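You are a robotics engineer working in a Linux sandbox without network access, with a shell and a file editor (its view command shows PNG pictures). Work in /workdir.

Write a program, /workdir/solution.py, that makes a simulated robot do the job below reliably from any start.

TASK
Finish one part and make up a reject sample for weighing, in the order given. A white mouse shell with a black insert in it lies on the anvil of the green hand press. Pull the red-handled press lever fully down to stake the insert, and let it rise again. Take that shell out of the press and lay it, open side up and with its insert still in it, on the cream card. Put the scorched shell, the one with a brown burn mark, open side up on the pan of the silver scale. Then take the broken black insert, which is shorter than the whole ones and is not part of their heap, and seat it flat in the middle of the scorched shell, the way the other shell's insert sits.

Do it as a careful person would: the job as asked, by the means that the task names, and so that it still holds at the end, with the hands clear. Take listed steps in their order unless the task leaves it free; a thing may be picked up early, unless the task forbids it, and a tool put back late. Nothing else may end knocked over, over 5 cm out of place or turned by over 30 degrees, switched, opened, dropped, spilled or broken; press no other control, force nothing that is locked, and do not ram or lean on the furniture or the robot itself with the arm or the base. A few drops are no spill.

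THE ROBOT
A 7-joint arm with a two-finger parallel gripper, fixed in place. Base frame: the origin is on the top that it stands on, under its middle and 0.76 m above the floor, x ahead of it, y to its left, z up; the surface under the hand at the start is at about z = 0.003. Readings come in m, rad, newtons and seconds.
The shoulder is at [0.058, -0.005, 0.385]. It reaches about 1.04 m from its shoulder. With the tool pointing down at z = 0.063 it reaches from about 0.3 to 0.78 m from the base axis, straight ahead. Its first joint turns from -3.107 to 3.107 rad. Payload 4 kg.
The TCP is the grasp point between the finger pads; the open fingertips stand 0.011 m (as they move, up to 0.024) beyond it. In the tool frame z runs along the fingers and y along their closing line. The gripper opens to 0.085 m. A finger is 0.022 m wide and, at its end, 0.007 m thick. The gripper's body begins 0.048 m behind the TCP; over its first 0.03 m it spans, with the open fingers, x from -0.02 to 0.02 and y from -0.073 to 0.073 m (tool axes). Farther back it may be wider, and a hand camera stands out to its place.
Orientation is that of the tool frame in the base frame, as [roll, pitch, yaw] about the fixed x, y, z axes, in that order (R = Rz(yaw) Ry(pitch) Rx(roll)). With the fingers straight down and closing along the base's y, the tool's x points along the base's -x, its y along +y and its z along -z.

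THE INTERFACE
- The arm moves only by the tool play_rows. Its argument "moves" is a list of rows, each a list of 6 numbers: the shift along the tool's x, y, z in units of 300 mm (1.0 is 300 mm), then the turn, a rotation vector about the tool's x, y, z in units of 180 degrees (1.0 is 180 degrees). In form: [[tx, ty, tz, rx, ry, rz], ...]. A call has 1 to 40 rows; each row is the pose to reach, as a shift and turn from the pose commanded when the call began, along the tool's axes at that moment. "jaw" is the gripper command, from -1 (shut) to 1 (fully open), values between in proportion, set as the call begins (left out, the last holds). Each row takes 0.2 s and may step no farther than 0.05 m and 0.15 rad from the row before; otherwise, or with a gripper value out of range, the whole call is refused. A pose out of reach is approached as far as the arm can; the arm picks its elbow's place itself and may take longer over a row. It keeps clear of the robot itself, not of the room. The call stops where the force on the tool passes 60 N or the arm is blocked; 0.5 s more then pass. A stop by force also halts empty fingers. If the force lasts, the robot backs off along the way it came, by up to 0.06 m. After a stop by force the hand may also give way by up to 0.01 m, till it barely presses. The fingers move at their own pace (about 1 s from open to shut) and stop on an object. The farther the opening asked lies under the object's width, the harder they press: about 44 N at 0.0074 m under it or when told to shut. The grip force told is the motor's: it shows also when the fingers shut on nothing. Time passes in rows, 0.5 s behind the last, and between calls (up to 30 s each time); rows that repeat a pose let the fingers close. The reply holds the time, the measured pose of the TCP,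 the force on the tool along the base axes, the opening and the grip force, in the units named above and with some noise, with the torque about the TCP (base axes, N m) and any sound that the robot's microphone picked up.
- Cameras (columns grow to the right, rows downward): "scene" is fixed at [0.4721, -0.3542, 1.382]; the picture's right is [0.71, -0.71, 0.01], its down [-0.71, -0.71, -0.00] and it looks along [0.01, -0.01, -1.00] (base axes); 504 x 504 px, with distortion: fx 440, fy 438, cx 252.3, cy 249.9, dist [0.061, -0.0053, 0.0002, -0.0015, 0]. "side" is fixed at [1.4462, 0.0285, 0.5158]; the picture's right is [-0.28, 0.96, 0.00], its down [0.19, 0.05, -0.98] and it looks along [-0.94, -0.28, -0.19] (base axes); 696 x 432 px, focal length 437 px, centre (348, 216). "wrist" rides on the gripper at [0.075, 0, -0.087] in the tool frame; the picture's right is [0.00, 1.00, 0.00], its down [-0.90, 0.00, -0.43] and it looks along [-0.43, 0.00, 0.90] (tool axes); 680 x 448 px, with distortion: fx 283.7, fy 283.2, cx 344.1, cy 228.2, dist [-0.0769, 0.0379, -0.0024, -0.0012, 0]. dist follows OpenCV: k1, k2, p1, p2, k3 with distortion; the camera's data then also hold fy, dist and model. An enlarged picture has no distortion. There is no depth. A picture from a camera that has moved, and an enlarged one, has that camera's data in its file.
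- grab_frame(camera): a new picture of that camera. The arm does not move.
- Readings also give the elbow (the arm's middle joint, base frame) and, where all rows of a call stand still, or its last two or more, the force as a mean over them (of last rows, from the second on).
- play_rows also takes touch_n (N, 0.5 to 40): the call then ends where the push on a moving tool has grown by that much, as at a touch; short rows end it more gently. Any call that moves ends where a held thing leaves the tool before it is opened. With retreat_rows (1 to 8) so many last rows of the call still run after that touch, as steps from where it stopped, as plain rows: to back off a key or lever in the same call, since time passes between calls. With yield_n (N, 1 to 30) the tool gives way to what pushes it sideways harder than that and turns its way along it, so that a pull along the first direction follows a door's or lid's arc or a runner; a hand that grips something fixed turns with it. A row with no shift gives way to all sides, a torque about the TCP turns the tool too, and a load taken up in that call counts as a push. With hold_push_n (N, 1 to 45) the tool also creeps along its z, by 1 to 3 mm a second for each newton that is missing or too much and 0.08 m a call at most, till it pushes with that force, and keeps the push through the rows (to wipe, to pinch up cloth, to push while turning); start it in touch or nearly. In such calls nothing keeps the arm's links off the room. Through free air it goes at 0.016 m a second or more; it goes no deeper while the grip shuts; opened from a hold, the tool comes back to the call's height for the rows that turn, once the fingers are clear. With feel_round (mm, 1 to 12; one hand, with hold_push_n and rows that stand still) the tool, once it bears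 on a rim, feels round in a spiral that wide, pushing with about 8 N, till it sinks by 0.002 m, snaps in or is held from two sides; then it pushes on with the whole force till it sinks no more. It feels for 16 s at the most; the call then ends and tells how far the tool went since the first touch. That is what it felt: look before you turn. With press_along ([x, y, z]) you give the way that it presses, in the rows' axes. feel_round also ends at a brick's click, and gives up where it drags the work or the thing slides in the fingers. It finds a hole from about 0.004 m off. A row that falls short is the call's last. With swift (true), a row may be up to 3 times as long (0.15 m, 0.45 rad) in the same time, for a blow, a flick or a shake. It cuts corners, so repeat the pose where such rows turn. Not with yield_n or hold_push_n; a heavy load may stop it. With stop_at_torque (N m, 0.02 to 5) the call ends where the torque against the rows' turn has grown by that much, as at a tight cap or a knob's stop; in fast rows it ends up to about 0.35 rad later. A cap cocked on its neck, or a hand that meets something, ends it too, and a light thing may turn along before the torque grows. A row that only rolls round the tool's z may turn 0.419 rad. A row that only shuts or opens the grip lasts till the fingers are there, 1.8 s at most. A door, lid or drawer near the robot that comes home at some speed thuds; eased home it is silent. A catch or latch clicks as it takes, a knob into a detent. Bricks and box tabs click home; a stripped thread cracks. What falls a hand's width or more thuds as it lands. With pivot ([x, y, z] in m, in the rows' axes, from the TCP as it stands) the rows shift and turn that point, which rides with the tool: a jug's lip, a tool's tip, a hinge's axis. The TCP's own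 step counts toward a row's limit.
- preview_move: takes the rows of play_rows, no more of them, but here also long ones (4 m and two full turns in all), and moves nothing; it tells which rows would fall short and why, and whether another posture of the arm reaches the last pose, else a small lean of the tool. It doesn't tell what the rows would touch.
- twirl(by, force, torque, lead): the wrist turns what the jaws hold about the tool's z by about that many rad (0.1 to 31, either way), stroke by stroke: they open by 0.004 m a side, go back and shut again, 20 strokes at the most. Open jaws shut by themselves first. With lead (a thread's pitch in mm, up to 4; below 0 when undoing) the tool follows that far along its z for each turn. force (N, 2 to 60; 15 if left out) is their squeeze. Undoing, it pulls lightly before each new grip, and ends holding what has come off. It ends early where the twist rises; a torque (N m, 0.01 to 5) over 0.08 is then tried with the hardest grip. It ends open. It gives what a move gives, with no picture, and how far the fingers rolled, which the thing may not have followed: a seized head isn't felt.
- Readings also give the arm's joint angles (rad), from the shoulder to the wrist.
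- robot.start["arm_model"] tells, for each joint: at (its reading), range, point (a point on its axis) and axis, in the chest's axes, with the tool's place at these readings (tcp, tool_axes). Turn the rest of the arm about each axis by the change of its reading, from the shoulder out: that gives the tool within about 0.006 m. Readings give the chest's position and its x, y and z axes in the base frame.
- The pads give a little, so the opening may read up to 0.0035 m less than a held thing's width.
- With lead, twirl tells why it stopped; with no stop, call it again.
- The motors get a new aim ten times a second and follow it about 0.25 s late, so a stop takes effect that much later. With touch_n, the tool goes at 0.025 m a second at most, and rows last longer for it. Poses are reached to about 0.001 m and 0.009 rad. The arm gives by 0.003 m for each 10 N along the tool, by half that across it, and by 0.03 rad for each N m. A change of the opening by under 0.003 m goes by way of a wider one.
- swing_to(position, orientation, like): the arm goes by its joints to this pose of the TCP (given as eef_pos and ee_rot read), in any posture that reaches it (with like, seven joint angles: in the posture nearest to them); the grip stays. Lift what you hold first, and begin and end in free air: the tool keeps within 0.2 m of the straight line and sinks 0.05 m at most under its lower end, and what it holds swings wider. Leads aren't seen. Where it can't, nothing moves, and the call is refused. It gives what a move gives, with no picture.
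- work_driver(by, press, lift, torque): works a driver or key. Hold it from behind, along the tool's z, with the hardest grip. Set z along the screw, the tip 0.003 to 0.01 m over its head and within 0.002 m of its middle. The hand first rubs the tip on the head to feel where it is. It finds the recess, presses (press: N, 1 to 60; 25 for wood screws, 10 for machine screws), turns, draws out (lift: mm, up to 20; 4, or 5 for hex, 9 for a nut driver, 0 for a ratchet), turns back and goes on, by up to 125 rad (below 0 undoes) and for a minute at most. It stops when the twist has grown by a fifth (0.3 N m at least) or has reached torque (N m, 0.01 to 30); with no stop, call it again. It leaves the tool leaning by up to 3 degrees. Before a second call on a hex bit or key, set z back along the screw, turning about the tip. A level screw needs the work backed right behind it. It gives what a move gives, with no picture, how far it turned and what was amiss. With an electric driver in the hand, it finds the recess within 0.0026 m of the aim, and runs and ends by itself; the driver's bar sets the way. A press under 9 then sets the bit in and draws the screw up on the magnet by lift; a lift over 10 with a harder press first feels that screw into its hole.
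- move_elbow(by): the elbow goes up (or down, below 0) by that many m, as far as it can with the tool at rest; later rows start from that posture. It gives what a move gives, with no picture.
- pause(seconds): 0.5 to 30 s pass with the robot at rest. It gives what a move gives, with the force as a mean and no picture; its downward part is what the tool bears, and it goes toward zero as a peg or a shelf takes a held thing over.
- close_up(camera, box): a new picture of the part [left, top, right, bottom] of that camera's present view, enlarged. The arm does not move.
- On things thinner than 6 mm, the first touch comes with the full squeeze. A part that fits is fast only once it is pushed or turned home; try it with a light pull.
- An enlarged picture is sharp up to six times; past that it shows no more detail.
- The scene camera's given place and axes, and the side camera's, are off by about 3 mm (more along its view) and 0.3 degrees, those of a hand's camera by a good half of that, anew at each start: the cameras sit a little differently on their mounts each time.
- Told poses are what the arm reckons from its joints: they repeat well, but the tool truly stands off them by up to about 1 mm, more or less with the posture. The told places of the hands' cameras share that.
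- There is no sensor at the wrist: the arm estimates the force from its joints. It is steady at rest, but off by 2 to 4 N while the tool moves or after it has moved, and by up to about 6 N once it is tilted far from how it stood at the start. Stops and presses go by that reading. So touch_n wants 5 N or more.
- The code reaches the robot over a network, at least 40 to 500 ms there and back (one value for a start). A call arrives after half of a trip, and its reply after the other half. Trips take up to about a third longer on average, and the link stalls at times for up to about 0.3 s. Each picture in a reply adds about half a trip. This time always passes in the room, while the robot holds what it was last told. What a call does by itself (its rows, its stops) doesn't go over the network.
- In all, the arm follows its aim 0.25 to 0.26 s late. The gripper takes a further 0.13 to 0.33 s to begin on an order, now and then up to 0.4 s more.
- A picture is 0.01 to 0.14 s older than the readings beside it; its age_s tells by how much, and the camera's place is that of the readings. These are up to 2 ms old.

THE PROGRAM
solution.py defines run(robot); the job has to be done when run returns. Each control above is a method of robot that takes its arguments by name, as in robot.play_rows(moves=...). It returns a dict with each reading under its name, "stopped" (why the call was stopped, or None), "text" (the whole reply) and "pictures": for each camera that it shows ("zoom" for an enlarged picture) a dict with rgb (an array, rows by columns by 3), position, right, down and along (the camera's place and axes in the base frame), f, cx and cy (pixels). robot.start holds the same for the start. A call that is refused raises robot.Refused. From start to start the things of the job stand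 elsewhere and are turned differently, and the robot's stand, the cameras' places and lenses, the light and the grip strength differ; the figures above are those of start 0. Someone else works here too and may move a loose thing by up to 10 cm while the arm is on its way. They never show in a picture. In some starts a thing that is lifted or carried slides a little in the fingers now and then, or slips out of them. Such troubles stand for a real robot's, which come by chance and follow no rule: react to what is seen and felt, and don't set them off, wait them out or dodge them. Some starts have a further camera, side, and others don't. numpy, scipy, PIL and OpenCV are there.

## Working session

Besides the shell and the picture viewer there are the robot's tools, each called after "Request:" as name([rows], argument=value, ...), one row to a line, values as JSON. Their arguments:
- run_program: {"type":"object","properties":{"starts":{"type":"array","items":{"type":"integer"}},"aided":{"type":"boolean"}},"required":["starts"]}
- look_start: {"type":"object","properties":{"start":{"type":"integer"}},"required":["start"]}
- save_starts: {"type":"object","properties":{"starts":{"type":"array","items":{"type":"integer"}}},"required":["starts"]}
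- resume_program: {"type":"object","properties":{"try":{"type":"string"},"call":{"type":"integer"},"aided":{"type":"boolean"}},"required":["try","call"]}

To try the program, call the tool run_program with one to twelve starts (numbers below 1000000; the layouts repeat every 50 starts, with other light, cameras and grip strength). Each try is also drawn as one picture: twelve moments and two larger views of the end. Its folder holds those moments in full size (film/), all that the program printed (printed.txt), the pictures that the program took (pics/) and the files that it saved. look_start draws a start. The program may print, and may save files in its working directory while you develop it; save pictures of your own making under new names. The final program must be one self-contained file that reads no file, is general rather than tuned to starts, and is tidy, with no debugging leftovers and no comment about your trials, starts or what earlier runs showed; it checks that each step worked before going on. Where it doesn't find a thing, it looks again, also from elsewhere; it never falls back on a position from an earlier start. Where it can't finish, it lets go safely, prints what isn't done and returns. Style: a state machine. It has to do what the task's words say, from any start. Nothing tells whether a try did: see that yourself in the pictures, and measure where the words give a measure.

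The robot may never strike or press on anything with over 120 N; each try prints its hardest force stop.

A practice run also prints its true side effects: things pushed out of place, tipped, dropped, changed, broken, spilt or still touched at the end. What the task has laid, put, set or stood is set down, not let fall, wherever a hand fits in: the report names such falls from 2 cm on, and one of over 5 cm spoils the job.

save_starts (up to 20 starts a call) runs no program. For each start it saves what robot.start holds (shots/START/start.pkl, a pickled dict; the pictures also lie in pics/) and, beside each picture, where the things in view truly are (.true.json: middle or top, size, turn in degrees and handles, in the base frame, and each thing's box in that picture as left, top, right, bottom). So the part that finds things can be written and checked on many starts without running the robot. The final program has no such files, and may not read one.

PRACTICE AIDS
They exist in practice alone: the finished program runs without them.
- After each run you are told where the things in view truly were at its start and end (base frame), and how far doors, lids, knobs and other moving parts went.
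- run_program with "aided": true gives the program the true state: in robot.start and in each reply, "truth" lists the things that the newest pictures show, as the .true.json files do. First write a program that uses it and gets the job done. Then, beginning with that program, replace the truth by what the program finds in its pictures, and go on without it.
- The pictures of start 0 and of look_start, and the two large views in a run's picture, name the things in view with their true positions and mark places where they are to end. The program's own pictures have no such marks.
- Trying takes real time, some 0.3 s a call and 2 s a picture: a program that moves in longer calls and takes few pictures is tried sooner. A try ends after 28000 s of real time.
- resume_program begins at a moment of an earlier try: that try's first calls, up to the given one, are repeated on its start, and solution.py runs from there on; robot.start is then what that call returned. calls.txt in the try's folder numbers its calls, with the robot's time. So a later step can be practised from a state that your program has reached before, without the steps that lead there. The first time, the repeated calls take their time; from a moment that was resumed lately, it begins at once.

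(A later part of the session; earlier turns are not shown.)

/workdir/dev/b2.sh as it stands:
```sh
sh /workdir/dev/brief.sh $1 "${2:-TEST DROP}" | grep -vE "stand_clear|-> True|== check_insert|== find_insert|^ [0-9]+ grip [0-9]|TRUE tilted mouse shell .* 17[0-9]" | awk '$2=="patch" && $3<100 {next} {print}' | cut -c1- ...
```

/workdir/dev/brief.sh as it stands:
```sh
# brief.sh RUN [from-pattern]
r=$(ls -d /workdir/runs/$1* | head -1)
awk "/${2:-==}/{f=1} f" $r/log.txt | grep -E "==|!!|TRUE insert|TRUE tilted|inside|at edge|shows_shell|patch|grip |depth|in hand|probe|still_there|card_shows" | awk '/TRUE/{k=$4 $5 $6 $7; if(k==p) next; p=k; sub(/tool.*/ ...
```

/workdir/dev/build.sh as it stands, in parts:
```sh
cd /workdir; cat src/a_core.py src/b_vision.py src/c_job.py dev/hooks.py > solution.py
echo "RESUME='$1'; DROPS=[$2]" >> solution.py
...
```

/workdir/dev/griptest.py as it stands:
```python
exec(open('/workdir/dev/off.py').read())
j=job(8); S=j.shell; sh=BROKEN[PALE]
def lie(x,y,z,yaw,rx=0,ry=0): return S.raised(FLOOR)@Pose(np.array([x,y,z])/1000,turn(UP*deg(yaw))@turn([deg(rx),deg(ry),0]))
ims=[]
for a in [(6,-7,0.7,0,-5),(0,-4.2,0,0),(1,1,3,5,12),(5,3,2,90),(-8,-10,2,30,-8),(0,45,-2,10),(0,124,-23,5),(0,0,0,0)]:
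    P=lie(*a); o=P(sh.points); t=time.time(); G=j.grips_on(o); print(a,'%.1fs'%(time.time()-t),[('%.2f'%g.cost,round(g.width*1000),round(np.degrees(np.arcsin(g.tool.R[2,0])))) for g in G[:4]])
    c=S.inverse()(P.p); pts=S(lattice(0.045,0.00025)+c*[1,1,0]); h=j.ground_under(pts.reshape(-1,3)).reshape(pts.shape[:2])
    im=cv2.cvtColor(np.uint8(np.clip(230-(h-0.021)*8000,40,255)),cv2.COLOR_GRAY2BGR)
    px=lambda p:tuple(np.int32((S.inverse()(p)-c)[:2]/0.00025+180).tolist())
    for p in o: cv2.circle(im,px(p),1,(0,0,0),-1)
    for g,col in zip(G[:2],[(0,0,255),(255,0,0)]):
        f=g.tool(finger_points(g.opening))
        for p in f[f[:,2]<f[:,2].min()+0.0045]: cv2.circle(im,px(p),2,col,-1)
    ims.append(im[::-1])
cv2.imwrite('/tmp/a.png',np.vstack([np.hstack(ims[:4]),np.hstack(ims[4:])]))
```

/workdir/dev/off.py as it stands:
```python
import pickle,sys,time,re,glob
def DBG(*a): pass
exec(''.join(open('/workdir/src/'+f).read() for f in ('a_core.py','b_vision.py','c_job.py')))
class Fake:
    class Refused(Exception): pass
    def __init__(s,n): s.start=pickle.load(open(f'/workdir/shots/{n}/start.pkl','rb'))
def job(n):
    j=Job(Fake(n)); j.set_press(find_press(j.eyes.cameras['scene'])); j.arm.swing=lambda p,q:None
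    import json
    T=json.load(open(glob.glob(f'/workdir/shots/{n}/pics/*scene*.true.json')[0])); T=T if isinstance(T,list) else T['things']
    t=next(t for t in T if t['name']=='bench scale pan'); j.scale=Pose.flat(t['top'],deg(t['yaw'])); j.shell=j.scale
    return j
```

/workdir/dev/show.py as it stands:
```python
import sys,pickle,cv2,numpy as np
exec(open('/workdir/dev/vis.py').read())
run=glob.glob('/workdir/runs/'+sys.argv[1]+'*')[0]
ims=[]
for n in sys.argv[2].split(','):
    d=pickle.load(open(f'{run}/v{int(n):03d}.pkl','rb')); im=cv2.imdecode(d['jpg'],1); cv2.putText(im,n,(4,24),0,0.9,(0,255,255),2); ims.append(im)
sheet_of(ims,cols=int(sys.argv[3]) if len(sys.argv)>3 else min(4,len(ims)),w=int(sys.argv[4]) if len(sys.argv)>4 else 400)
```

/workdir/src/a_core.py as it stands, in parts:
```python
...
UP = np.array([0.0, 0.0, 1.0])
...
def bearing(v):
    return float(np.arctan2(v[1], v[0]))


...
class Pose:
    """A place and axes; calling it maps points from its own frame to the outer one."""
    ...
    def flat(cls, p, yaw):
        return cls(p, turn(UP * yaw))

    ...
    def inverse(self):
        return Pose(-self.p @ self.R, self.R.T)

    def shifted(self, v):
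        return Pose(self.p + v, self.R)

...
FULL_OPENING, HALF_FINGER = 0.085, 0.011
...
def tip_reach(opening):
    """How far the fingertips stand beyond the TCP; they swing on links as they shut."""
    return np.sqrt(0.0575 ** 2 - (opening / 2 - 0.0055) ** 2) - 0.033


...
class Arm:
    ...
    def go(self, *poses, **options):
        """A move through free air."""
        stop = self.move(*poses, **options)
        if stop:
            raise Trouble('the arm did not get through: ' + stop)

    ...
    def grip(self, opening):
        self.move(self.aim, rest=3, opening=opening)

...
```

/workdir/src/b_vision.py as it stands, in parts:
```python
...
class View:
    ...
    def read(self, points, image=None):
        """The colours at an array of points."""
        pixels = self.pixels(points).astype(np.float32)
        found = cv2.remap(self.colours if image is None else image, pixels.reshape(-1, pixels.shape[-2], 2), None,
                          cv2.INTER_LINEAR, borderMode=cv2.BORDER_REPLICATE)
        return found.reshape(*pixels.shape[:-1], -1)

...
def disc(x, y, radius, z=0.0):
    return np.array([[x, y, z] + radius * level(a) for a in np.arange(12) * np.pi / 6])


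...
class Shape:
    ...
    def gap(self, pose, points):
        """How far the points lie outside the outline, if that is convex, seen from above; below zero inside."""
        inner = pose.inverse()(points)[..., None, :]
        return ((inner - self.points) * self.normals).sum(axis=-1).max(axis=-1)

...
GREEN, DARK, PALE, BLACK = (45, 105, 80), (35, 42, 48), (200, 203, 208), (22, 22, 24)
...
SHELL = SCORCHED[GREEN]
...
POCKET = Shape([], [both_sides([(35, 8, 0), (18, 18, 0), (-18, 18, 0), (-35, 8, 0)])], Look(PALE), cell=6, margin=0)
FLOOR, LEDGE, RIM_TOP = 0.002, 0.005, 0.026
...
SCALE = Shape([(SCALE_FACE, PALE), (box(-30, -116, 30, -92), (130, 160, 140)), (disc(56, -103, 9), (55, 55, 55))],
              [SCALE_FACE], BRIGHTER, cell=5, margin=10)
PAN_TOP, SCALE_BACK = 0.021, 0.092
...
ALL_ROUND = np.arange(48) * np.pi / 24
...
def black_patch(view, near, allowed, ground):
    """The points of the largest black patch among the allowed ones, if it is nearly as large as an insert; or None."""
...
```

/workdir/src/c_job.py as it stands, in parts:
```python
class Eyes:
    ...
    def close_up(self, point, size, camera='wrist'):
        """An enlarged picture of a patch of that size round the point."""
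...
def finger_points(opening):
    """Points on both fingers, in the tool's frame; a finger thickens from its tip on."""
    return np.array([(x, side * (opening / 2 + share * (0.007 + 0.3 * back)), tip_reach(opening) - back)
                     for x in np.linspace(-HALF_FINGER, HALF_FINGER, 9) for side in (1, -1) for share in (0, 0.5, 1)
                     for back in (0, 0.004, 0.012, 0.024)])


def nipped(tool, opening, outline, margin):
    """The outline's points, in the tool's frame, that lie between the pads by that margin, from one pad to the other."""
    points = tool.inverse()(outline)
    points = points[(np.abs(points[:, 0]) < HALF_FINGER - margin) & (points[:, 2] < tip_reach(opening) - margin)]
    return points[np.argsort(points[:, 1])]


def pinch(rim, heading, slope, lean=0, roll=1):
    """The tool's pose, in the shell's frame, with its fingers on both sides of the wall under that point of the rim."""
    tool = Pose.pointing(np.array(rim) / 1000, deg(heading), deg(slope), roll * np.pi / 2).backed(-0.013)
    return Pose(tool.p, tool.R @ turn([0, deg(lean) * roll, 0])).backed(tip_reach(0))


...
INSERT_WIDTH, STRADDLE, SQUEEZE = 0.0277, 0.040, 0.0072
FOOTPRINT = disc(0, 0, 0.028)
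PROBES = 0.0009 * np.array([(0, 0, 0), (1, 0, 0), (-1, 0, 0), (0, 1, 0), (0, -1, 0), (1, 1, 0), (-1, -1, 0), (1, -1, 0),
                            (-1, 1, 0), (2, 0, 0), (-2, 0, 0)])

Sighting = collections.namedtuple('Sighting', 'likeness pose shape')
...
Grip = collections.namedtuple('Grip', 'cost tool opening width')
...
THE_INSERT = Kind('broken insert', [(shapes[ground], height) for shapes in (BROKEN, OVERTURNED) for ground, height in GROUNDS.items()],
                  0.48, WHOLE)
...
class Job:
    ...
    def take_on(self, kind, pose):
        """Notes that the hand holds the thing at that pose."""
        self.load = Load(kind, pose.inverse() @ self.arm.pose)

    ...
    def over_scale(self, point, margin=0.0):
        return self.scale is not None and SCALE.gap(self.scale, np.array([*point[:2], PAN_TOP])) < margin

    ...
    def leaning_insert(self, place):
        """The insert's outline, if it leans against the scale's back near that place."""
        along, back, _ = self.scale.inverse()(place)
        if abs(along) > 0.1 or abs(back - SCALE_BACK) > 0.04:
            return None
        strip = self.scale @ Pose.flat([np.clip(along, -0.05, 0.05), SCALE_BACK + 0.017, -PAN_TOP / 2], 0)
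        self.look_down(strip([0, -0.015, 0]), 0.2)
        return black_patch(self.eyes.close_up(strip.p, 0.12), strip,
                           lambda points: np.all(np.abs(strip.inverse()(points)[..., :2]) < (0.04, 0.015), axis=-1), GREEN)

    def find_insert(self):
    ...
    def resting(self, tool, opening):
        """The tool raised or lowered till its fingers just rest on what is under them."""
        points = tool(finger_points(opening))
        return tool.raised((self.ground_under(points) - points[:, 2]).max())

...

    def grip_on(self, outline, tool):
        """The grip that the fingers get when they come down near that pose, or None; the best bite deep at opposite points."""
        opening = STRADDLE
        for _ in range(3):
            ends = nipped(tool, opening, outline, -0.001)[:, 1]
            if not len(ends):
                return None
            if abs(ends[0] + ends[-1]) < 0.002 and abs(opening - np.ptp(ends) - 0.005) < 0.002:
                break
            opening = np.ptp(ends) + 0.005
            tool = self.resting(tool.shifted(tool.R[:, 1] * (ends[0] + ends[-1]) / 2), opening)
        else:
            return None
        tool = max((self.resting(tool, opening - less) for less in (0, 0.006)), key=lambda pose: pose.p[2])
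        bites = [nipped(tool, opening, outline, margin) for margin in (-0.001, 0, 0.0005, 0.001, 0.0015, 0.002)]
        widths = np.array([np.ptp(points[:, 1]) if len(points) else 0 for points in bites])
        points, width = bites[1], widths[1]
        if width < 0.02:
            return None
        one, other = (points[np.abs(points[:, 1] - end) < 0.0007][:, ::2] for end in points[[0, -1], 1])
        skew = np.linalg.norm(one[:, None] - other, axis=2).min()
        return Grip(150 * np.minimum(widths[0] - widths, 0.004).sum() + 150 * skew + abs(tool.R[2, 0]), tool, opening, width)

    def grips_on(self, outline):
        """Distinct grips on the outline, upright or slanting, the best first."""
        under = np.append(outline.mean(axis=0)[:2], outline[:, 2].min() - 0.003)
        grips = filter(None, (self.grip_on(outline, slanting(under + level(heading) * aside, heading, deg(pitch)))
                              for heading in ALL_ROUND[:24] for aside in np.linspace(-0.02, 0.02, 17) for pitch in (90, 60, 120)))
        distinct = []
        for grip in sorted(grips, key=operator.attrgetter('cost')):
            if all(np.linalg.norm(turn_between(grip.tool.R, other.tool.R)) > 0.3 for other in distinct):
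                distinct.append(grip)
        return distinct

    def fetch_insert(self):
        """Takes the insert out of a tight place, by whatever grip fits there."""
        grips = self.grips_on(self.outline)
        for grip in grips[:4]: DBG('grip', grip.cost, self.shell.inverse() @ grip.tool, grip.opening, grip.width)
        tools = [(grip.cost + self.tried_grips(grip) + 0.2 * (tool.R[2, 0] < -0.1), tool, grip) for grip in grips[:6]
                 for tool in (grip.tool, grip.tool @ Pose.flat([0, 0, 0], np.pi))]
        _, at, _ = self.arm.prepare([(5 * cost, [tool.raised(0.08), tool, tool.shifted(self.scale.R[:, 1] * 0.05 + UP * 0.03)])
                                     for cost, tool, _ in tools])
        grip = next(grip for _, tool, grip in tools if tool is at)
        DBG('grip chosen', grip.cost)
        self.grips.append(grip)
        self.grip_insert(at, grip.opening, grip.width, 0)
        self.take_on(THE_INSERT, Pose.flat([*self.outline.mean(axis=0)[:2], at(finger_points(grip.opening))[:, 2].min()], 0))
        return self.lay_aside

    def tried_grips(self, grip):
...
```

Request:
resume_program(try="021_start8", call=78, aided=true)

```text
start 8: the program ran to its end; ended at 1232 s after 623 calls; force stops 0; side effects: none; picture: runs/031_start8/film.png
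truly, at the start (base frame, m): press lever middle [0.642, -0.661, 0.364], turned to -0.0 degrees (shut 0.0, open 110.0); mouse shell middle [0.572, -0.63, 0.129], turned -49.0 degrees; batch card middle [0.389, -0.488, 0.003], turned -45.0 degrees; scorched mouse shell middle [0.665, -0.212, 0.014], turned -45.0 degrees; bench scale pan top [0.529, -0.334, 0.021], turned -45.0 degrees; broken button insert middle [0.561, -0.13, 0.002], turned 86.0 degrees; mouse shell seat top [0.665, -0.212, 0.002], turned -45.0 degrees
truly, at the end (base frame, m): press lever middle [0.642, -0.661, 0.364], turned to -0.0 degrees (shut 0.0, open 110.0); mouse shell middle [0.39, -0.488, 0.018], turned -45.0 degrees; batch card middle [0.389, -0.488, 0.003], turned -45.0 degrees; scorched mouse shell middle [0.517, -0.348, 0.035], turned -44.0 degrees; bench scale pan top [0.519, -0.346, 0.021], turned -44.0 degrees; broken button insert middle [0.56, -0.266, 0.005], turned -22.0 degrees; mouse shell seat top [0.517, -0.348, 0.023], turned -44.0 degrees; button insert middle [0.471, -0.205, 0.011], turned 46.0 degrees; bench scale middle [0.506, -0.359, 0.012], turned -44.0 degrees; button insert middle [0.476, -0.194, 0.008], turned -137.0 degrees; button insert middle [0.447, -0.216, 0.016], turned -156.0 degrees; button insert middle [0.453, -0.177, 0.02], turned -2.0 degrees; button insert middle [0.433, -0.23, 0.01], turned 80.0 degrees; button insert middle [0.447, -0.177, 0.015], turned -79.0 degrees; button insert middle [0.451, -0.19, 0.005], turned 43.0 degrees; button insert middle [0.425, -0.209, 0.011], turned -35.0 degrees
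truly, parts that move: press lever turns from 0 (shut) to 110 (open) degrees: -0 at the start, -0 to -0 on the way, -0 at the end; bench scale tare button slides from 0 (shut) to 2 (open) mm: -0 at the start, -0 to -0 on the way, -0 at the end; press ram slides from 0 (shut) to 31 (open) mm: 0 at the start, 0 to 0 on the way, 0 at the end
233 seat_insert: TEST DROP i 104 []
341 seat_insert: the fingers did not get the insert
405 seat_insert: TEST DROP i 108 []
455 fetch_insert: the fingers did not get the insert
510 lay_aside: it slipped out of the fingers
527 the pins do not show
588 fetch_insert: the fingers did not get the insert
645 fetch_insert: the fingers did not get the insert
698 fetch_insert: the fingers did not get the insert
752 lay_aside: it slipped out of the fingers
771 the pins do not show
837 fetch_insert: the fingers did not get the insert
887 fetch_insert: the fingers did not get the insert
944 fetch_insert: the fingers did not get the insert
998 lay_aside: it slipped out of the fingers
1048 fetch_insert: the fingers did not get the insert
1110 fetch_insert: the fingers did not get the insert
1162 fetch_insert: the fingers did not get the insert
1223 fetch_insert: the fingers did not get the insert
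1232 Not done: seating the broken insert, the last check
```

```bash
cd /workdir && sh dev/b2.sh 031_start8 | grep -vE "depth|== seat|z?56.0 y" | head -70
```

```text
 233 !! seat_insert: TEST DROP i 104 []
 242 TRUE insert <592.1 -253.5 12.0 y-61.0 t0.0> 55 
 266 patch 521.5
 266 == fetch_insert
 277 grip chosen 0.03269
 284 == lay_aside
 302 TRUE insert <644.2 -227.2 2.0 y-79.0 t0.0> 0 
 341 !! seat_insert: the fingers did not get the insert
 350 TRUE insert <697.1 -258.2 2.0 y-80.0 t0.0> 0 
 405 !! seat_insert: TEST DROP i 108 []
 413 TRUE insert <606.5 -258.4 2.0 y-44.0 t0.0> 0 
 434 == fetch_insert
 447 grip chosen 0.5264
 455 !! fetch_insert: the fingers did not get the insert
 466 TRUE insert <602.2 -262.5 2.0 y-34.0 t0.0> 0 
 490 patch 547.5
 490 == fetch_insert
 501 grip chosen 0.006548
 508 == lay_aside
 510 !! lay_aside: it slipped out of the fingers
 520 TRUE insert <597.5 -271.4 4.0 y-44.0 t0.0> 8 
 527 !! the pins do not show
 527 == check_shell
 574 patch 311.7
 574 == fetch_insert
 581 grip chosen 0.6532
 588 !! fetch_insert: the fingers did not get the insert
 603 TRUE insert <596.5 -271.5 4.0 y-45.0 t0.0> 8 
 628 patch 310.5
 628 == fetch_insert
 638 grip chosen 0.1672
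 645 !! fetch_insert: the fingers did not get the insert
 656 TRUE insert <596.4 -271.5 4.0 y-46.0 t0.0> 8 
 681 patch 295.2
 681 == fetch_insert
 691 grip chosen 1.401
 698 !! fetch_insert: the fingers did not get the insert
 733 patch 295.8
 733 == fetch_insert
 744 grip chosen 0.3928
 751 == lay_aside
 752 !! lay_aside: it slipped out of the fingers
 764 TRUE insert <589.6 -269.0 5.0 y-28.0 t0.0> 9 
 771 !! the pins do not show
 771 == check_shell
 818 patch 570.5
 818 == fetch_insert
 830 grip chosen 0.2593
 837 !! fetch_insert: the fingers did not get the insert
 848 TRUE insert <583.6 -264.9 5.0 y-27.0 t0.0> 0 
 872 patch 497
 872 == fetch_insert
 880 grip chosen 1.363
 887 !! fetch_insert: the fingers did not get the insert
 902 TRUE insert <578.5 -263.1 5.0 y-29.0 t0.0> 0 
 926 patch 458.5
 926 == fetch_insert
 937 grip chosen 0.2613
 944 !! fetch_insert: the fingers did not get the insert
 955 TRUE insert <575.9 -263.2 5.0 y-20.0 t0.0> 0 
 979 patch 418.2
 979 == fetch_insert
 990 grip chosen 0.8345
 997 == lay_aside
 998 !! lay_aside: it slipped out of the fingers
1009 TRUE insert <565.8 -268.4 5.0 y-22.0 t0.0> 0 
1033 patch 529.8
1033 == fetch_insert
1033 grip 1.364 <-15.9 112.5 -7.1 y88.7 t0.0> 0.08353 0.07802
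1033 grip 3.137 <-35.5 109.2 4.3 y96.2 t30.0> 0.04581 0.04031
```

```bash
cd /workdir && awk '/ 434 == fetch/{f=1} f' runs/031_start8/log.txt | head -12 | cut -c1-170; grep -B2 " 434 == fetch" runs/031_start8/log.txt | cut -c1-150; grep -E "^ 4(7|8)[0-9] .*(sightings|fit)" runs/031_start8/log.txt | cut -c1-200 | tail -5;  awk '/ 490 == fetch/{f=1} f' runs/031_start8/log.txt | head -14 | cut -c1-170; a=$(grep -E "^ 4(2|3|7|8)[0-9] .*sightings" runs/031_start8/log.txt | grep -oE "view[0-9]+" | tr -d a-z | tr '\n' ' '); echo $a; set -- $a; python3 dev/show.py 031_start8 $2,$3,$(($3+2)) 3 480
```

```text
 434 == fetch_insert
 434 grip 0.5264 <-0.3 123.1 2.5 y89.4 t0.0> 0.03848 0.03348
 434 grip 0.6929 <-7.7 116.9 1.2 y111.9 t0.0> 0.04889 0.04389
 434 grip 0.873 <5.1 123.7 3.0 y66.9 t0.0> 0.03211 0.02698
 434 grip 1.633 <1.5 115.4 5.2 y74.4 t30.0> 0.03334 0.02761
 447      swing <615.9 -247.9 103.5 y45.0 t0.0> [-0.48, 1.03, -0.13, 1.2, 0.13, 0.92, 1.12]
 447 grip chosen 0.5264
 449      move 1 <615.9 -247.9 68.5 y45.0 t0.0> at <615.8 -247.9 68.6 y45.1 t0.1> op 0.0388 0 F [-1.1 0.6 1.3]  
 452      move 1 <615.9 -247.9 15.5 y45.0 t0.0> at <616.0 -247.5 23.4 y45.2 t0.1> op 0.0388 0.1 F [-1.1 2.5 1.8] stopped in row 11: the force on the tool changed b 
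 452 depth -0.08763
 452      move 1 <615.9 -247.9 23.4 y45.0 t0.0> at <615.4 -248.6 23.1 y44.7 t0.1> op 0.0388 0 F [-0.1 2.4 0.3]  
 455      move 1 <615.7 -248.1 23.3 y44.9 t0.0> at <616.5 -247.9 24.5 y44.8 t0.3> op 0.0264 1.1 F [2.4 3 2]  
 434    fit [view49] BROKENg <607.2 -260.2 0.0 y-45.0 t0.0> 0.00156 -> [<606.6 -260.5 0.0 y-44.0 t0.0> 0.9894]
 434    fit [view49] BROKENd <605.9 -260.2 3.0 y-45.0 t0.0> 0.00156 -> [<606.6 -260.5 3.0 y-43.8 t0.0> 0.919]
 434 == fetch_insert
 483    fit [view55] OVERTURNEDp <499.3 -307.0 21.0 y-82.5 t0.0> 0.00156 -> [<497.3 -306.2 21.0 y-81.9 t0.0> 0.3169]
 483    fit [view55] OVERTURNEDp <533.1 -305.7 21.0 y-82.5 t0.0> 0.00156 -> [<535.1 -305.6 21.0 y-84.6 t0.0> 0.2606]
 483    fit [view55] OVERTURNEDg <599.4 -162.7 0.0 y-157.5 t0.0> 0.00156 -> [<600.6 -162.5 0.0 y-148.3 t0.0> 0.2007]
 483    fit [view55] BROKENp <485.0 -312.2 21.0 y105.0 t0.0> 0.00156 -> [<483.7 -312.5 21.0 y103.3 t0.0> 0.1585]
 483    fit [view55] BROKENp <538.3 -312.2 21.0 y-45.0 t0.0> 0.00156 -> [<538.8 -313.0 21.0 y-46.8 t0.0> 0.25]
 490 == fetch_insert
 490 grip 0.006548 <-3.4 105.6 2.3 y89.4 t0.0> 0.04 0.0335
 490 grip 0.6565 <-3.7 98.8 5.2 y89.4 t30.0> 0.037 0.0335
 490 grip 1.444 <-8.4 117.2 2.7 y111.9 t0.0> 0.03558 0.02915
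 490 grip 1.782 <-3.8 114.9 4.8 y89.4 t30.0> 0.0385 0.0335
 501      swing <601.2 -258.0 103.3 y45.0 t0.0> [-0.5, 1.01, -0.11, 1.24, 0.12, 0.9, 1.16]
 501 grip chosen 0.006548
 502      move 1 <601.2 -258.0 68.3 y45.0 t0.0> at <600.6 -257.6 67.8 y44.6 t0.2> op 0.0405 0.1 F [0.6 3 0.2]  
 505      move 1 <601.2 -258.0 15.3 y45.0 t0.0> at <601.4 -257.6 23.4 y44.7 t0.1> op 0.0372 0.1 F [-1.6 3.3 2.6] stopped in row 11: the force on the tool changed b 
 505 depth 0.06174
 506      move 1 <601.2 -258.0 23.4 y45.0 t0.0> at <600.6 -258.2 22.9 y45.2 t0.1> op 0.0396 0.1 F [-0.6 1.8 0.3]  
 508      move 1 <601.0 -258.1 23.2 y45.1 t0.0> at <601.0 -258.0 23.3 y45.2 t0.2> op 0.0372 30.7 F [-0.7 2.1 1.3]  
 508 == lay_aside
 510      move 10 <646.9 -217.8 29.6 y45.1 t0.2> at <608.6 -251.6 50.7 y45.2 t0.4> op 0.0269 0.2 F [1.2 0.7 0.5] stopped in row 4: the held thing left the tool; th 
48 49 55
```

View /tmp/a.png

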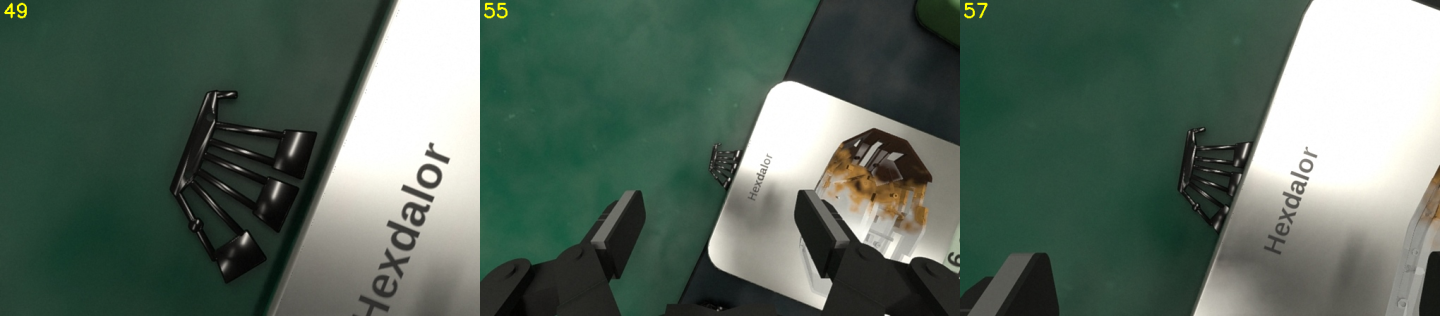

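```bash
cd /workdir && python3 - <<'E'
p='src/c_job.py'; s=open(p).read()
def sub(a,b):
    global s
    assert s.count(a)==1,(s.count(a),a); s=s.replace(a,b)
def cut(a,b,new):
    global s
    i=s.index(a); j=s.index(b,i); s=s[:i]+new+s[j:]
cut("def nipped(","def pinch(",'''def span(tool, opening, outline, margin=0.0):
    """Where the part of the outline between the pads, widened by the margin, begins and ends along the closing line."""
    across, along, deep = tool.inverse()(outline).T
    along = along[(np.abs(across) < HALF_FINGER + margin) & (deep < tip_reach(opening) + margin)]
    return np.array([along.min(), along.max()]) if len(along) else np.zeros(2)


def looseness(tool, opening, outline):
    """How much narrower a grip gets where the thing turns, slides or lies lower: that is how it would squirt out."""
    frame = Pose.flat(tool.p, bearing(tool.R[:, 1]))
    widths = np.array([np.ptp(span(frame @ wobble @ frame.inverse() @ tool, opening, outline)) for wobble in WOBBLES])
    return np.clip(np.ptp(span(tool, opening, outline)) - widths, 0, 0.004).sum()


''')
sub("FOOTPRINT = disc(0, 0, 0.028)\n",'''FOOTPRINT = disc(0, 0, 0.028)
WOBBLES = [Pose.flat(np.array(shift) / 1000, swivel) for k in (1, -1, 2, -2)
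           for shift, swivel in (((0, 0, 0), 0.12 * k), ((0, 1.5 * k, 0), 0), ((0, 2.5 * k, 0), 0), ((0, 0, 1.2 + 0.4 * k), 0))]
''')
cut("    def grip_on(","    def grips_on(",'''    def grip_on(self, outline, tool):
        """The grip that the fingers get when they come down near that pose, or None."""
        opening = 0.0
        for _ in range(3):
            ends = span(tool, STRADDLE, outline, 0.001)
            if abs(ends.mean()) < 0.001 and abs(np.ptp(ends) + 0.005 - opening) < 0.002:
                tool = max((self.resting(tool, opening - less) for less in (0, 0.006)), key=lambda pose: pose.p[2])
                width = np.ptp(span(tool, opening, outline))
                cost = 150 * (looseness(tool, opening, outline) + np.ptp(ends) - width) + 0.6 * abs(tool.R[2, 0])
                return Grip(cost, tool, opening, width) if width > 0.02 else None
            opening = np.ptp(ends) + 0.005
            if not 0.025 < opening < 0.06:
                return None
            tool = self.resting(tool.shifted(tool.R[:, 1] * ends.mean()), opening)
        return None

''')
sub("""        self.take_on(THE_INSERT, Pose.flat([*self.outline.mean(axis=0)[:2], at(finger_points(grip.opening))[:, 2].min()], 0))
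        return self.lay_aside
""","""        middle = self.outline.mean(axis=0)
        self.take_on(THE_INSERT, Pose.flat([*middle[:2], at(finger_points(grip.opening))[:, 2].min()], 0))
        shape, pose = (SHELL, self.shell) if self.over_scale(middle, -0.005) else (SCALE, self.scale)
        if shape is SCALE or middle[2] < PAN_TOP + LEDGE and POCKET.gap(self.shell, middle) > 0.008:
            # Their edges jut out: it has to come out from under them before it can rise.
            outward = max(map(level, ALL_ROUND), key=lambda way: shape.gap(pose, middle + way * 0.025))
            self.arm.go(self.arm.aim.shifted(outward * 0.025 + UP * 0.001), step=0.008)
        return self.lay_aside
""")
sub("""        return black_patch(self.eyes.close_up(strip.p, 0.12), strip,
                           lambda points: np.all(np.abs(strip.inverse()(points)[..., :2]) < (0.04, 0.015), axis=-1), GREEN)
""","""        patch = black_patch(self.eyes.close_up(strip.p, 0.12), strip,
                            lambda points: np.all(np.abs(strip.inverse()(points)[..., :2]) < (0.04, 0.015), axis=-1), GREEN)
        return None if patch is None else patch * [1, 1, 0] + UP * 0.003
""")
open(p,'w').write(s)
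E
sed -i 's/(0,124,-23,5)/(0,108,-23,1)/; s/(0,45,-2,10)/(0,58,-2,-5)/' dev/griptest.py; python3 dev/griptest.py
```

```text
(6, -7, 0.7, 0, -5) 3.2s [('1.61', 33, 30), ('1.66', 32, -30), ('2.53', 28, -30), ('3.95', 38, 0)]
(0, -4.2, 0, 0) 3.3s [('1.05', 32, 30), ('1.23', 25, 30), ('1.25', 28, -30), ('3.19', 27, -30)]
(1, 1, 3, 5, 12) 5.7s [('0.70', 33, 0), ('1.09', 24, -30), ('1.19', 32, 30), ('1.52', 32, -30)]
(5, 3, 2, 90) 4.3s [('0.30', 28, 30), ('0.30', 28, -30), ('1.20', 28, 0), ('1.60', 23, 30)]
(-8, -10, 2, 30, -8) 3.4s [('1.43', 36, 0), ('2.27', 23, -30), ('2.27', 22, 30), ('2.45', 30, -30)]
(0, 58, -2, -5) 3.6s [('0.50', 28, 0), ('0.86', 44, 0), ('1.13', 28, 30), ('1.43', 41, 0)]
(0, 108, -23, 1) 3.2s [('0.50', 32, 0), ('1.17', 32, 30), ('1.30', 23, 30), ('1.55', 43, 0)]
(0, 0, 0, 0) 4.1s [('1.05', 32, 30), ('1.25', 28, -30), ('3.07', 26, 30), ('4.73', 26, 0)]
```

View /tmp/a.png

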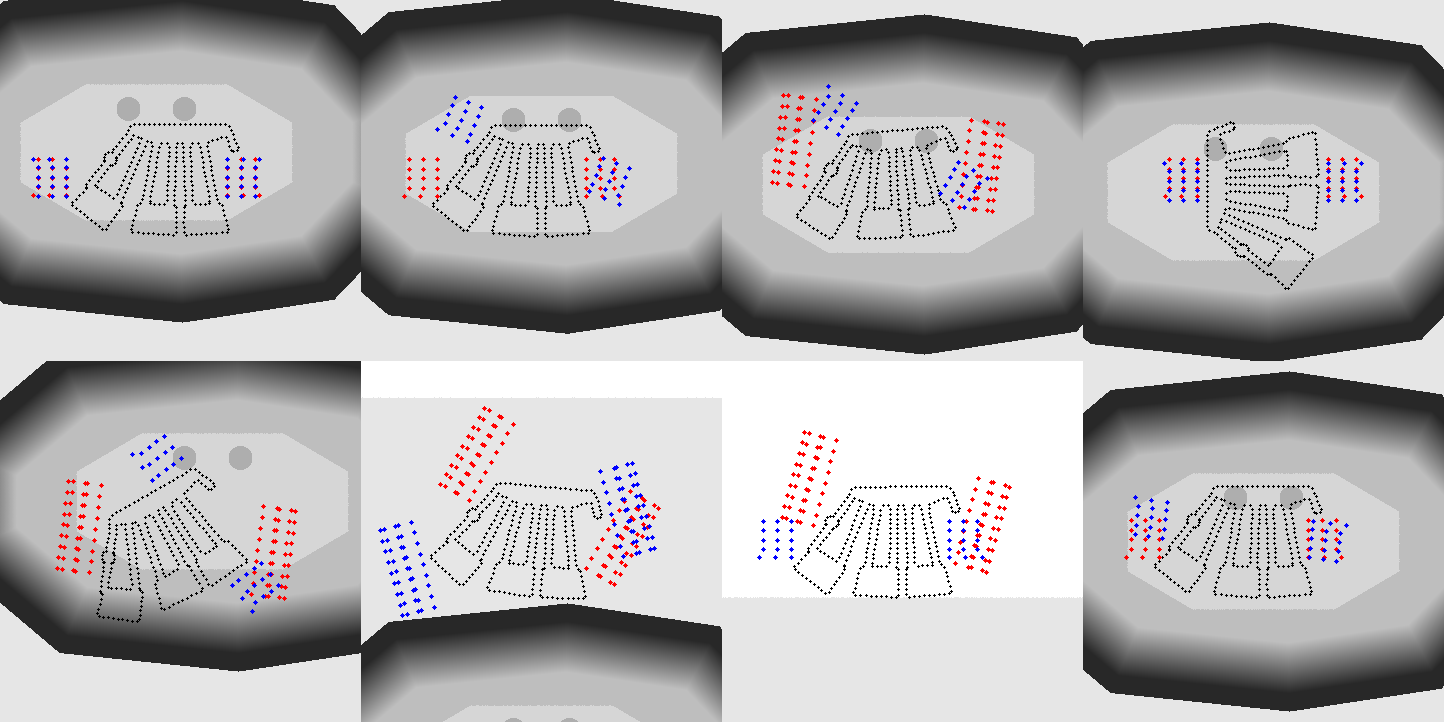

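```bash
cd /workdir && ls && wc -l src/*.py dev/hooks.py && cat dev/build.sh && cat src/a_core.py
```

```text
dev
dump.py
pics
runs
shots
solution.py
src
start0
  328 src/a_core.py
  339 src/b_vision.py
  690 src/c_job.py
  125 dev/hooks.py
 1482 total
cd /workdir; cat src/a_core.py src/b_vision.py src/c_job.py dev/hooks.py > solution.py
echo "RESUME='$1'; DROPS=[$2]" >> solution.py
python3 -m pyflakes solution.py 2>/dev/null | head; python3 -c "import ast;ast.parse(open('/workdir/solution.py').read())"
"""Stakes a mouse shell in the hand press, lays it on the card, and makes up a reject sample on the scale."""
import collections
import itertools
import operator

import cv2
import numpy as np
from scipy import ndimage, optimize
from scipy.spatial.transform import Rotation

UP = np.array([0.0, 0.0, 1.0])
deg = np.radians


class Trouble(Exception):
    """A step went wrong; a fresh look and another try may mend it."""


# ---------------------------------------------------------------- geometry

def unit(v):
    return np.asarray(v, float) / np.linalg.norm(v)


def level(heading):
    return np.array([np.cos(heading), np.sin(heading), 0.0])


def bearing(v):
    return float(np.arctan2(v[1], v[0]))


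def wrap(angle):
    return (angle + np.pi) % (2 * np.pi) - np.pi


def turn(rotvec):
    return cv2.Rodrigues(np.asarray(rotvec, float))[0]


def turn_between(R0, R1):
    """The rotation vector, in the axes of R0, that leads from R0 to R1."""
    return Rotation.from_matrix(R0.T @ R1).as_rotvec()


def apart(a, b):
    """The level distance between two points."""
    return float(np.hypot(a[0] - b[0], a[1] - b[1]))


class Pose:
    """A place and axes; calling it maps points from its own frame to the outer one."""

    def __init__(self, p, R):
        self.p, self.R = np.array(p, float), R

    @classmethod
    def flat(cls, p, yaw):
        return cls(p, turn(UP * yaw))

    @classmethod
    def pointing(cls, p, heading, pitch, roll=0.0):
        """A tool that points along a heading and dips by pitch; without roll its camera is on top."""
        z = np.cos(pitch) * level(heading) - np.sin(pitch) * UP
        x = np.sin(pitch) * level(heading) + np.cos(pitch) * UP
        return cls(p, np.column_stack([x, np.cross(z, x), z]) @ turn(UP * roll))

    @property
    def yaw(self):
        return bearing(self.R[:, 0])

    def __call__(self, points):
        return np.asarray(points, float) @ self.R.T + self.p

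    def __matmul__(self, inner):
        return Pose(self(inner.p), self.R @ inner.R)

    def inverse(self):
        return Pose(-self.p @ self.R, self.R.T)

    def shifted(self, v):
        return Pose(self.p + v, self.R)

    def raised(self, height):
        return self.shifted(UP * height)

    def backed(self, distance):
        return self.shifted(-self.R[:, 2] * distance)

    def blend(self, other, share):
        return Pose(self.p + (other.p - self.p) * share, self.R @ turn(turn_between(self.R, other.R) * share))


def in_steps(start, poses, step, swivel):
    """The way from start through poses, cut into steps of at most that length and turn."""
    way = []
    for pose in poses:
        count = int(max(1, np.ceil(np.linalg.norm(pose.p - start.p) / step),
                        np.ceil(np.linalg.norm(turn_between(start.R, pose.R)) / swivel)))
        way += [start.blend(pose, k / count) for k in range(1, count + 1)]
        start = pose
    return way


def balls(a, b, radius, count):
    """A rod from a to b as rows of (x, y, z, radius)."""
    return np.column_stack([np.linspace(a, b, count), np.full(count, radius)])


# ---------------------------------------------------------------- the arm

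SHOULDER = np.array([0.058, -0.005, 0.385])
FULL_OPENING, HALF_FINGER = 0.085, 0.011
CAMERA_AT = np.array([0.075, 0.0, -0.087])
CAMERA_LOOKS = unit([-0.43, 0.0, 0.90])
HAND_BALLS = np.vstack([balls([0, 0, -0.14], [0, 0, -0.09], 0.045, 2), balls([0, -0.05, -0.05], [0, 0.05, -0.05], 0.025, 3),
                        balls([0, -0.045, 0], [0, 0.045, 0], 0.018, 3), [[0.07, 0, -0.115, 0.035]]])


def tip_reach(opening):
    """How far the fingertips stand beyond the TCP; they swing on links as they shut."""
    return np.sqrt(0.0575 ** 2 - (opening / 2 - 0.0055) ** 2) - 0.033


class Linkage:
    """The arm's kinematics, and the room that its links keep from a list of balls."""

    def __init__(self, start):
        model, chest = start['arm_model'], np.array(start['chest position'])
        self.at = np.array(model['at'])
        self.low, self.high = np.array(model['range']).T
        self.points = np.array(model['point']) + chest
        self.axes = np.array([unit(axis) for axis in model['axis']])
        self.tool = Pose(np.array(model['tcp']) + chest, Rotation.from_matrix(np.array(model['tool_axes']).T).as_matrix())
        self.obstacles = np.array([[0.0, 0.0, -9.0, 0.0]])

    def forward(self, q):
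        """The tool's pose, and a point on each joint's axis with that axis."""
        chain, points, axes = Pose(np.zeros(3), np.eye(3)), [], []
        for point, axis, angle in zip(self.points, self.axes, q - self.at):
            points.append(chain(point))
            axes.append(chain.R @ axis)
            R = turn(axis * angle)
            chain = chain @ Pose(point - R @ point, R)
        return chain @ self.tool, np.array(points), np.array(axes)

    def solve(self, pose, q, rounds=60):
        """Joint angles near q that reach the pose, or None."""
        low, high = self.low + 0.03, self.high - 0.03
        q = np.clip(q, low, high)
        for _ in range(rounds):
            tool, points, axes = self.forward(q)
            miss = np.r_[pose.p - tool.p, 0.3 * cv2.Rodrigues(pose.R @ tool.R.T)[0].ravel()]
            if np.linalg.norm(miss) < 5e-4:
                return q
            J = np.vstack([np.cross(axes, tool.p - points).T, 0.3 * axes.T])
            for _ in range(3):
                dq = J.T @ np.linalg.solve(J @ J.T + 1e-4 * np.eye(6), miss)
                pinned = ((q >= high) & (dq > 0)) | ((q <= low) & (dq < 0))
                if not pinned.any():
                    break
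                J[:, pinned] = 0
            q = np.clip(q + dq * min(1.0, 0.4 / max(1e-9, np.abs(dq).max())), low, high)
        return None

    def room(self, q, with_hand):
        """The least gap to the obstacles, and the height of the lowest moving part."""
        tool, points, _ = self.forward(q)
        body = [balls(points[1], points[3], 0.06, 6)[2:], balls(points[3], points[5], 0.055, 6),
                balls(points[5], points[6], 0.055, 4)]
        if with_hand:
            body.append(np.column_stack([tool(HAND_BALLS[:, :3]), HAND_BALLS[:, 3]]))
        body = np.vstack(body)
        gaps = np.linalg.norm(body[:, None, :3] - self.obstacles[:, :3], axis=2) - body[:, 3:] - self.obstacles[:, 3]
        return gaps.min(), (body[:, 2] - body[:, 3]).min()

    def strain(self, q, way, with_hand):
        """How awkward it is to follow the way from the angles q; infinite where it can't be done."""
        worst = 0.0
        for pose in way:
            before, q = q, self.solve(pose, q, 25)
            if q is None:
                return np.inf
            gap, lowest = self.room(q, False)
            if with_hand:
                gap = self.room(q, True)[0]
            jump = np.abs(q - before).max()
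            if gap < 0.012 or lowest < 0.06 or jump > 0.7:
                return np.inf
            spare = np.minimum(q - self.low, self.high - q)
            worst = max(worst, 30 * max(0, 0.06 - gap) + 4 * np.maximum(0, 0.3 - spare).sum() + 3 * max(0, jump - 0.25)
                        + 2 * max(0, 0.35 - abs(q[5])) + 0.5 * q[2] ** 2)
        return worst

    def postures(self, pose):
        """Elbow-up joint angles that reach the pose."""
        found = []
        wrist = pose.backed(0.31).p - self.points[1]
        for lean, twist, bend in itertools.product((0.0, 0.6, -0.6), (1.2, -1.2), (1.0, -1.0)):
            q = np.array([bearing(wrist) + 0.6 * lean, 0.7, lean, 1.6, twist, bend, 0.0])
            roll = turn_between(self.forward(q)[0].R, pose.R)[2]
            q[6] = -roll
            q = self.solve(pose, q)
            if q is not None and q[1] > -0.3 and abs(q[2]) < 1.3 and all(np.abs(q - k).max() > 0.25 for k in found):
                found.append(q)
        return found

    def swing_is_clear(self, q0, q1):
        rooms = np.array([self.room(q, True) for q in np.linspace(q0, q1, 3 + int(np.abs(q1 - q0).max() / 0.08))])
        return bool(np.all(rooms >= np.minimum([0.04, 0.09], np.minimum(rooms[0], rooms[-1]) - 0.006)))

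    def swing_route(self, q0, q1):
        """Postures that lead from q0 to q1 clear of the obstacles and the table, or None."""
        def lifted(q, by):
            return np.clip(q - by * np.array([0, 1, 0, -0.4, 0, 0, 0]), self.low + 0.1, self.high - 0.1)

        routes = [[]] + [[lifted((q0 + q1) / 2, by)] for by in (0.3, 0.6)]
        routes += [[lifted(q0, a), lifted(q1, b)] for a, b in ((0.3, 0.3), (0.6, 0.3), (0.3, 0.6), (0.7, 0.7), (1.0, 1.0))]
        for route in routes:
            stops = [q0] + route + [q1]
            if all(self.swing_is_clear(a, b) for a, b in zip(stops, stops[1:])):
                return [q for a, b in zip(stops, stops[1:]) for q in self.halved(a, b)]
        return None

    def halved(self, q0, q1):
        """The swing cut into parts over which the tool keeps near its chord."""
        track = np.array([self.forward(q)[0].p for q in np.linspace(q0, q1, 9)])
        stray = np.linalg.norm(track - np.linspace(track[0], track[-1], 9), axis=1).max()
        if stray < 0.12 and track[:, 2].min() > min(track[0, 2], track[-1, 2]) - 0.03:
            return [q1]
        return self.halved(q0, (q0 + q1) / 2) + self.halved((q0 + q1) / 2, q1)


class Arm:
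    """Moves the robot and keeps its latest readings."""

    def __init__(self, robot):
        self.robot = robot
        self.linkage = Linkage(robot.start)
        self.now = robot.start
        self.aim = self.pose

    @property
    def pose(self):
        return Pose(self.now['eef_pos'], Rotation.from_euler('xyz', self.now['ee_rot']).as_matrix())

    @property
    def q(self):
        return np.array(self.now['joint angles'])

    @property
    def opening(self):
        return self.now['opening']

    def move(self, *poses, step=0.04, swivel=0.12, rest=0, opening=None, trust=0.3, **options):
        """Goes through the poses; returns why the arm stopped short, or None."""
        way = in_steps(self.aim, poses, step, swivel) + [poses[-1]] * rest
        if opening is not None:
            options['jaw'] = float(np.clip(2 * opening / FULL_OPENING - 1, -1, 1))
        for first in range(0, len(way), 40):
            part, back = way[first:first + 40], self.aim.inverse()
            rows = [[*(back(pose.p) / 0.3).tolist(), *(turn_between(self.aim.R, pose.R) / np.pi).tolist()] for pose in part]
            self.now = self.robot.play_rows(moves=rows, **options)
            stop = self.now['stopped']
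            if stop or 'hold_push_n' in options or np.linalg.norm(self.pose.p - part[-1].p) > 0.006:
                self.aim = self.pose
                if stop and 'left the tool' in stop:
                    raise Trouble('it slipped out of the fingers')
                return stop or 'fell short'
            # Rows count from the commanded pose, round which the readings scatter.
            self.aim = part[-1].blend(self.pose, trust)
        return None

    def go(self, *poses, **options):
        """A move through free air."""
        stop = self.move(*poses, **options)
        if stop:
            raise Trouble('the arm did not get through: ' + stop)

    def touch(self, pose, step=0.002):
        """Creeps toward the pose; returns whether the hand met something on the way."""
        return self.move(pose, step=step, touch_n=5) is not None

    def come_down_on(self, pose):
        """Reaches the pose closely. The joints stick, but alike on like moves, so a miss is aimed off."""
        for _ in range(4):
            self.go(pose.raised(0.005), pose, step=0.0016, trust=0)
            if apart(self.pose.p, pose.p) < 0.00025:
                return
            self.aim = self.aim.shifted((self.pose.p - pose.p) * [1, 1, 0.5])

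    def grip(self, opening):
        self.move(self.aim, rest=3, opening=opening)

    def settle(self):
        self.now = self.robot.pause(seconds=0.5)

    def swing(self, pose, q):
        route = self.linkage.swing_route(self.q, q)
        if route is None:
            raise Trouble('no clear way for the arm')
        for goal, like in zip([self.linkage.forward(k)[0] for k in route[:-1]] + [pose], route):
            try:
                self.now = self.robot.swing_to(position=goal.p.tolist(), like=like.tolist(),
                                               orientation=Rotation.from_matrix(goal.R).as_euler('xyz').tolist())
            except self.robot.Refused as refusal:
                raise Trouble(f'the swing was refused: {refusal}')
            self.aim = self.pose
            if self.now['stopped']:
                raise Trouble('the swing was stopped: ' + self.now['stopped'])

    def prepare(self, choices, with_hand=True):
        """Of the (cost, poses) choices, takes the easiest and swings to its first pose; returns its poses."""
        best, best_q, least = None, None, np.inf
        for cost, poses in sorted(choices, key=lambda choice: choice[0]):
            if cost >= least:
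                break
            way = in_steps(poses[0], poses, 0.05, 0.15)
            for q in self.linkage.postures(poses[0]):
                total = cost + 0.04 * np.abs(q - self.q).sum()
                if total < least:
                    total += self.linkage.strain(q, way, with_hand)
                if total < least and self.linkage.swing_route(self.q, q):
                    best, best_q, least = poses, q, total
        if best is None:
            raise Trouble('out of reach')
        self.swing(best[0], best_q)
        return best
```

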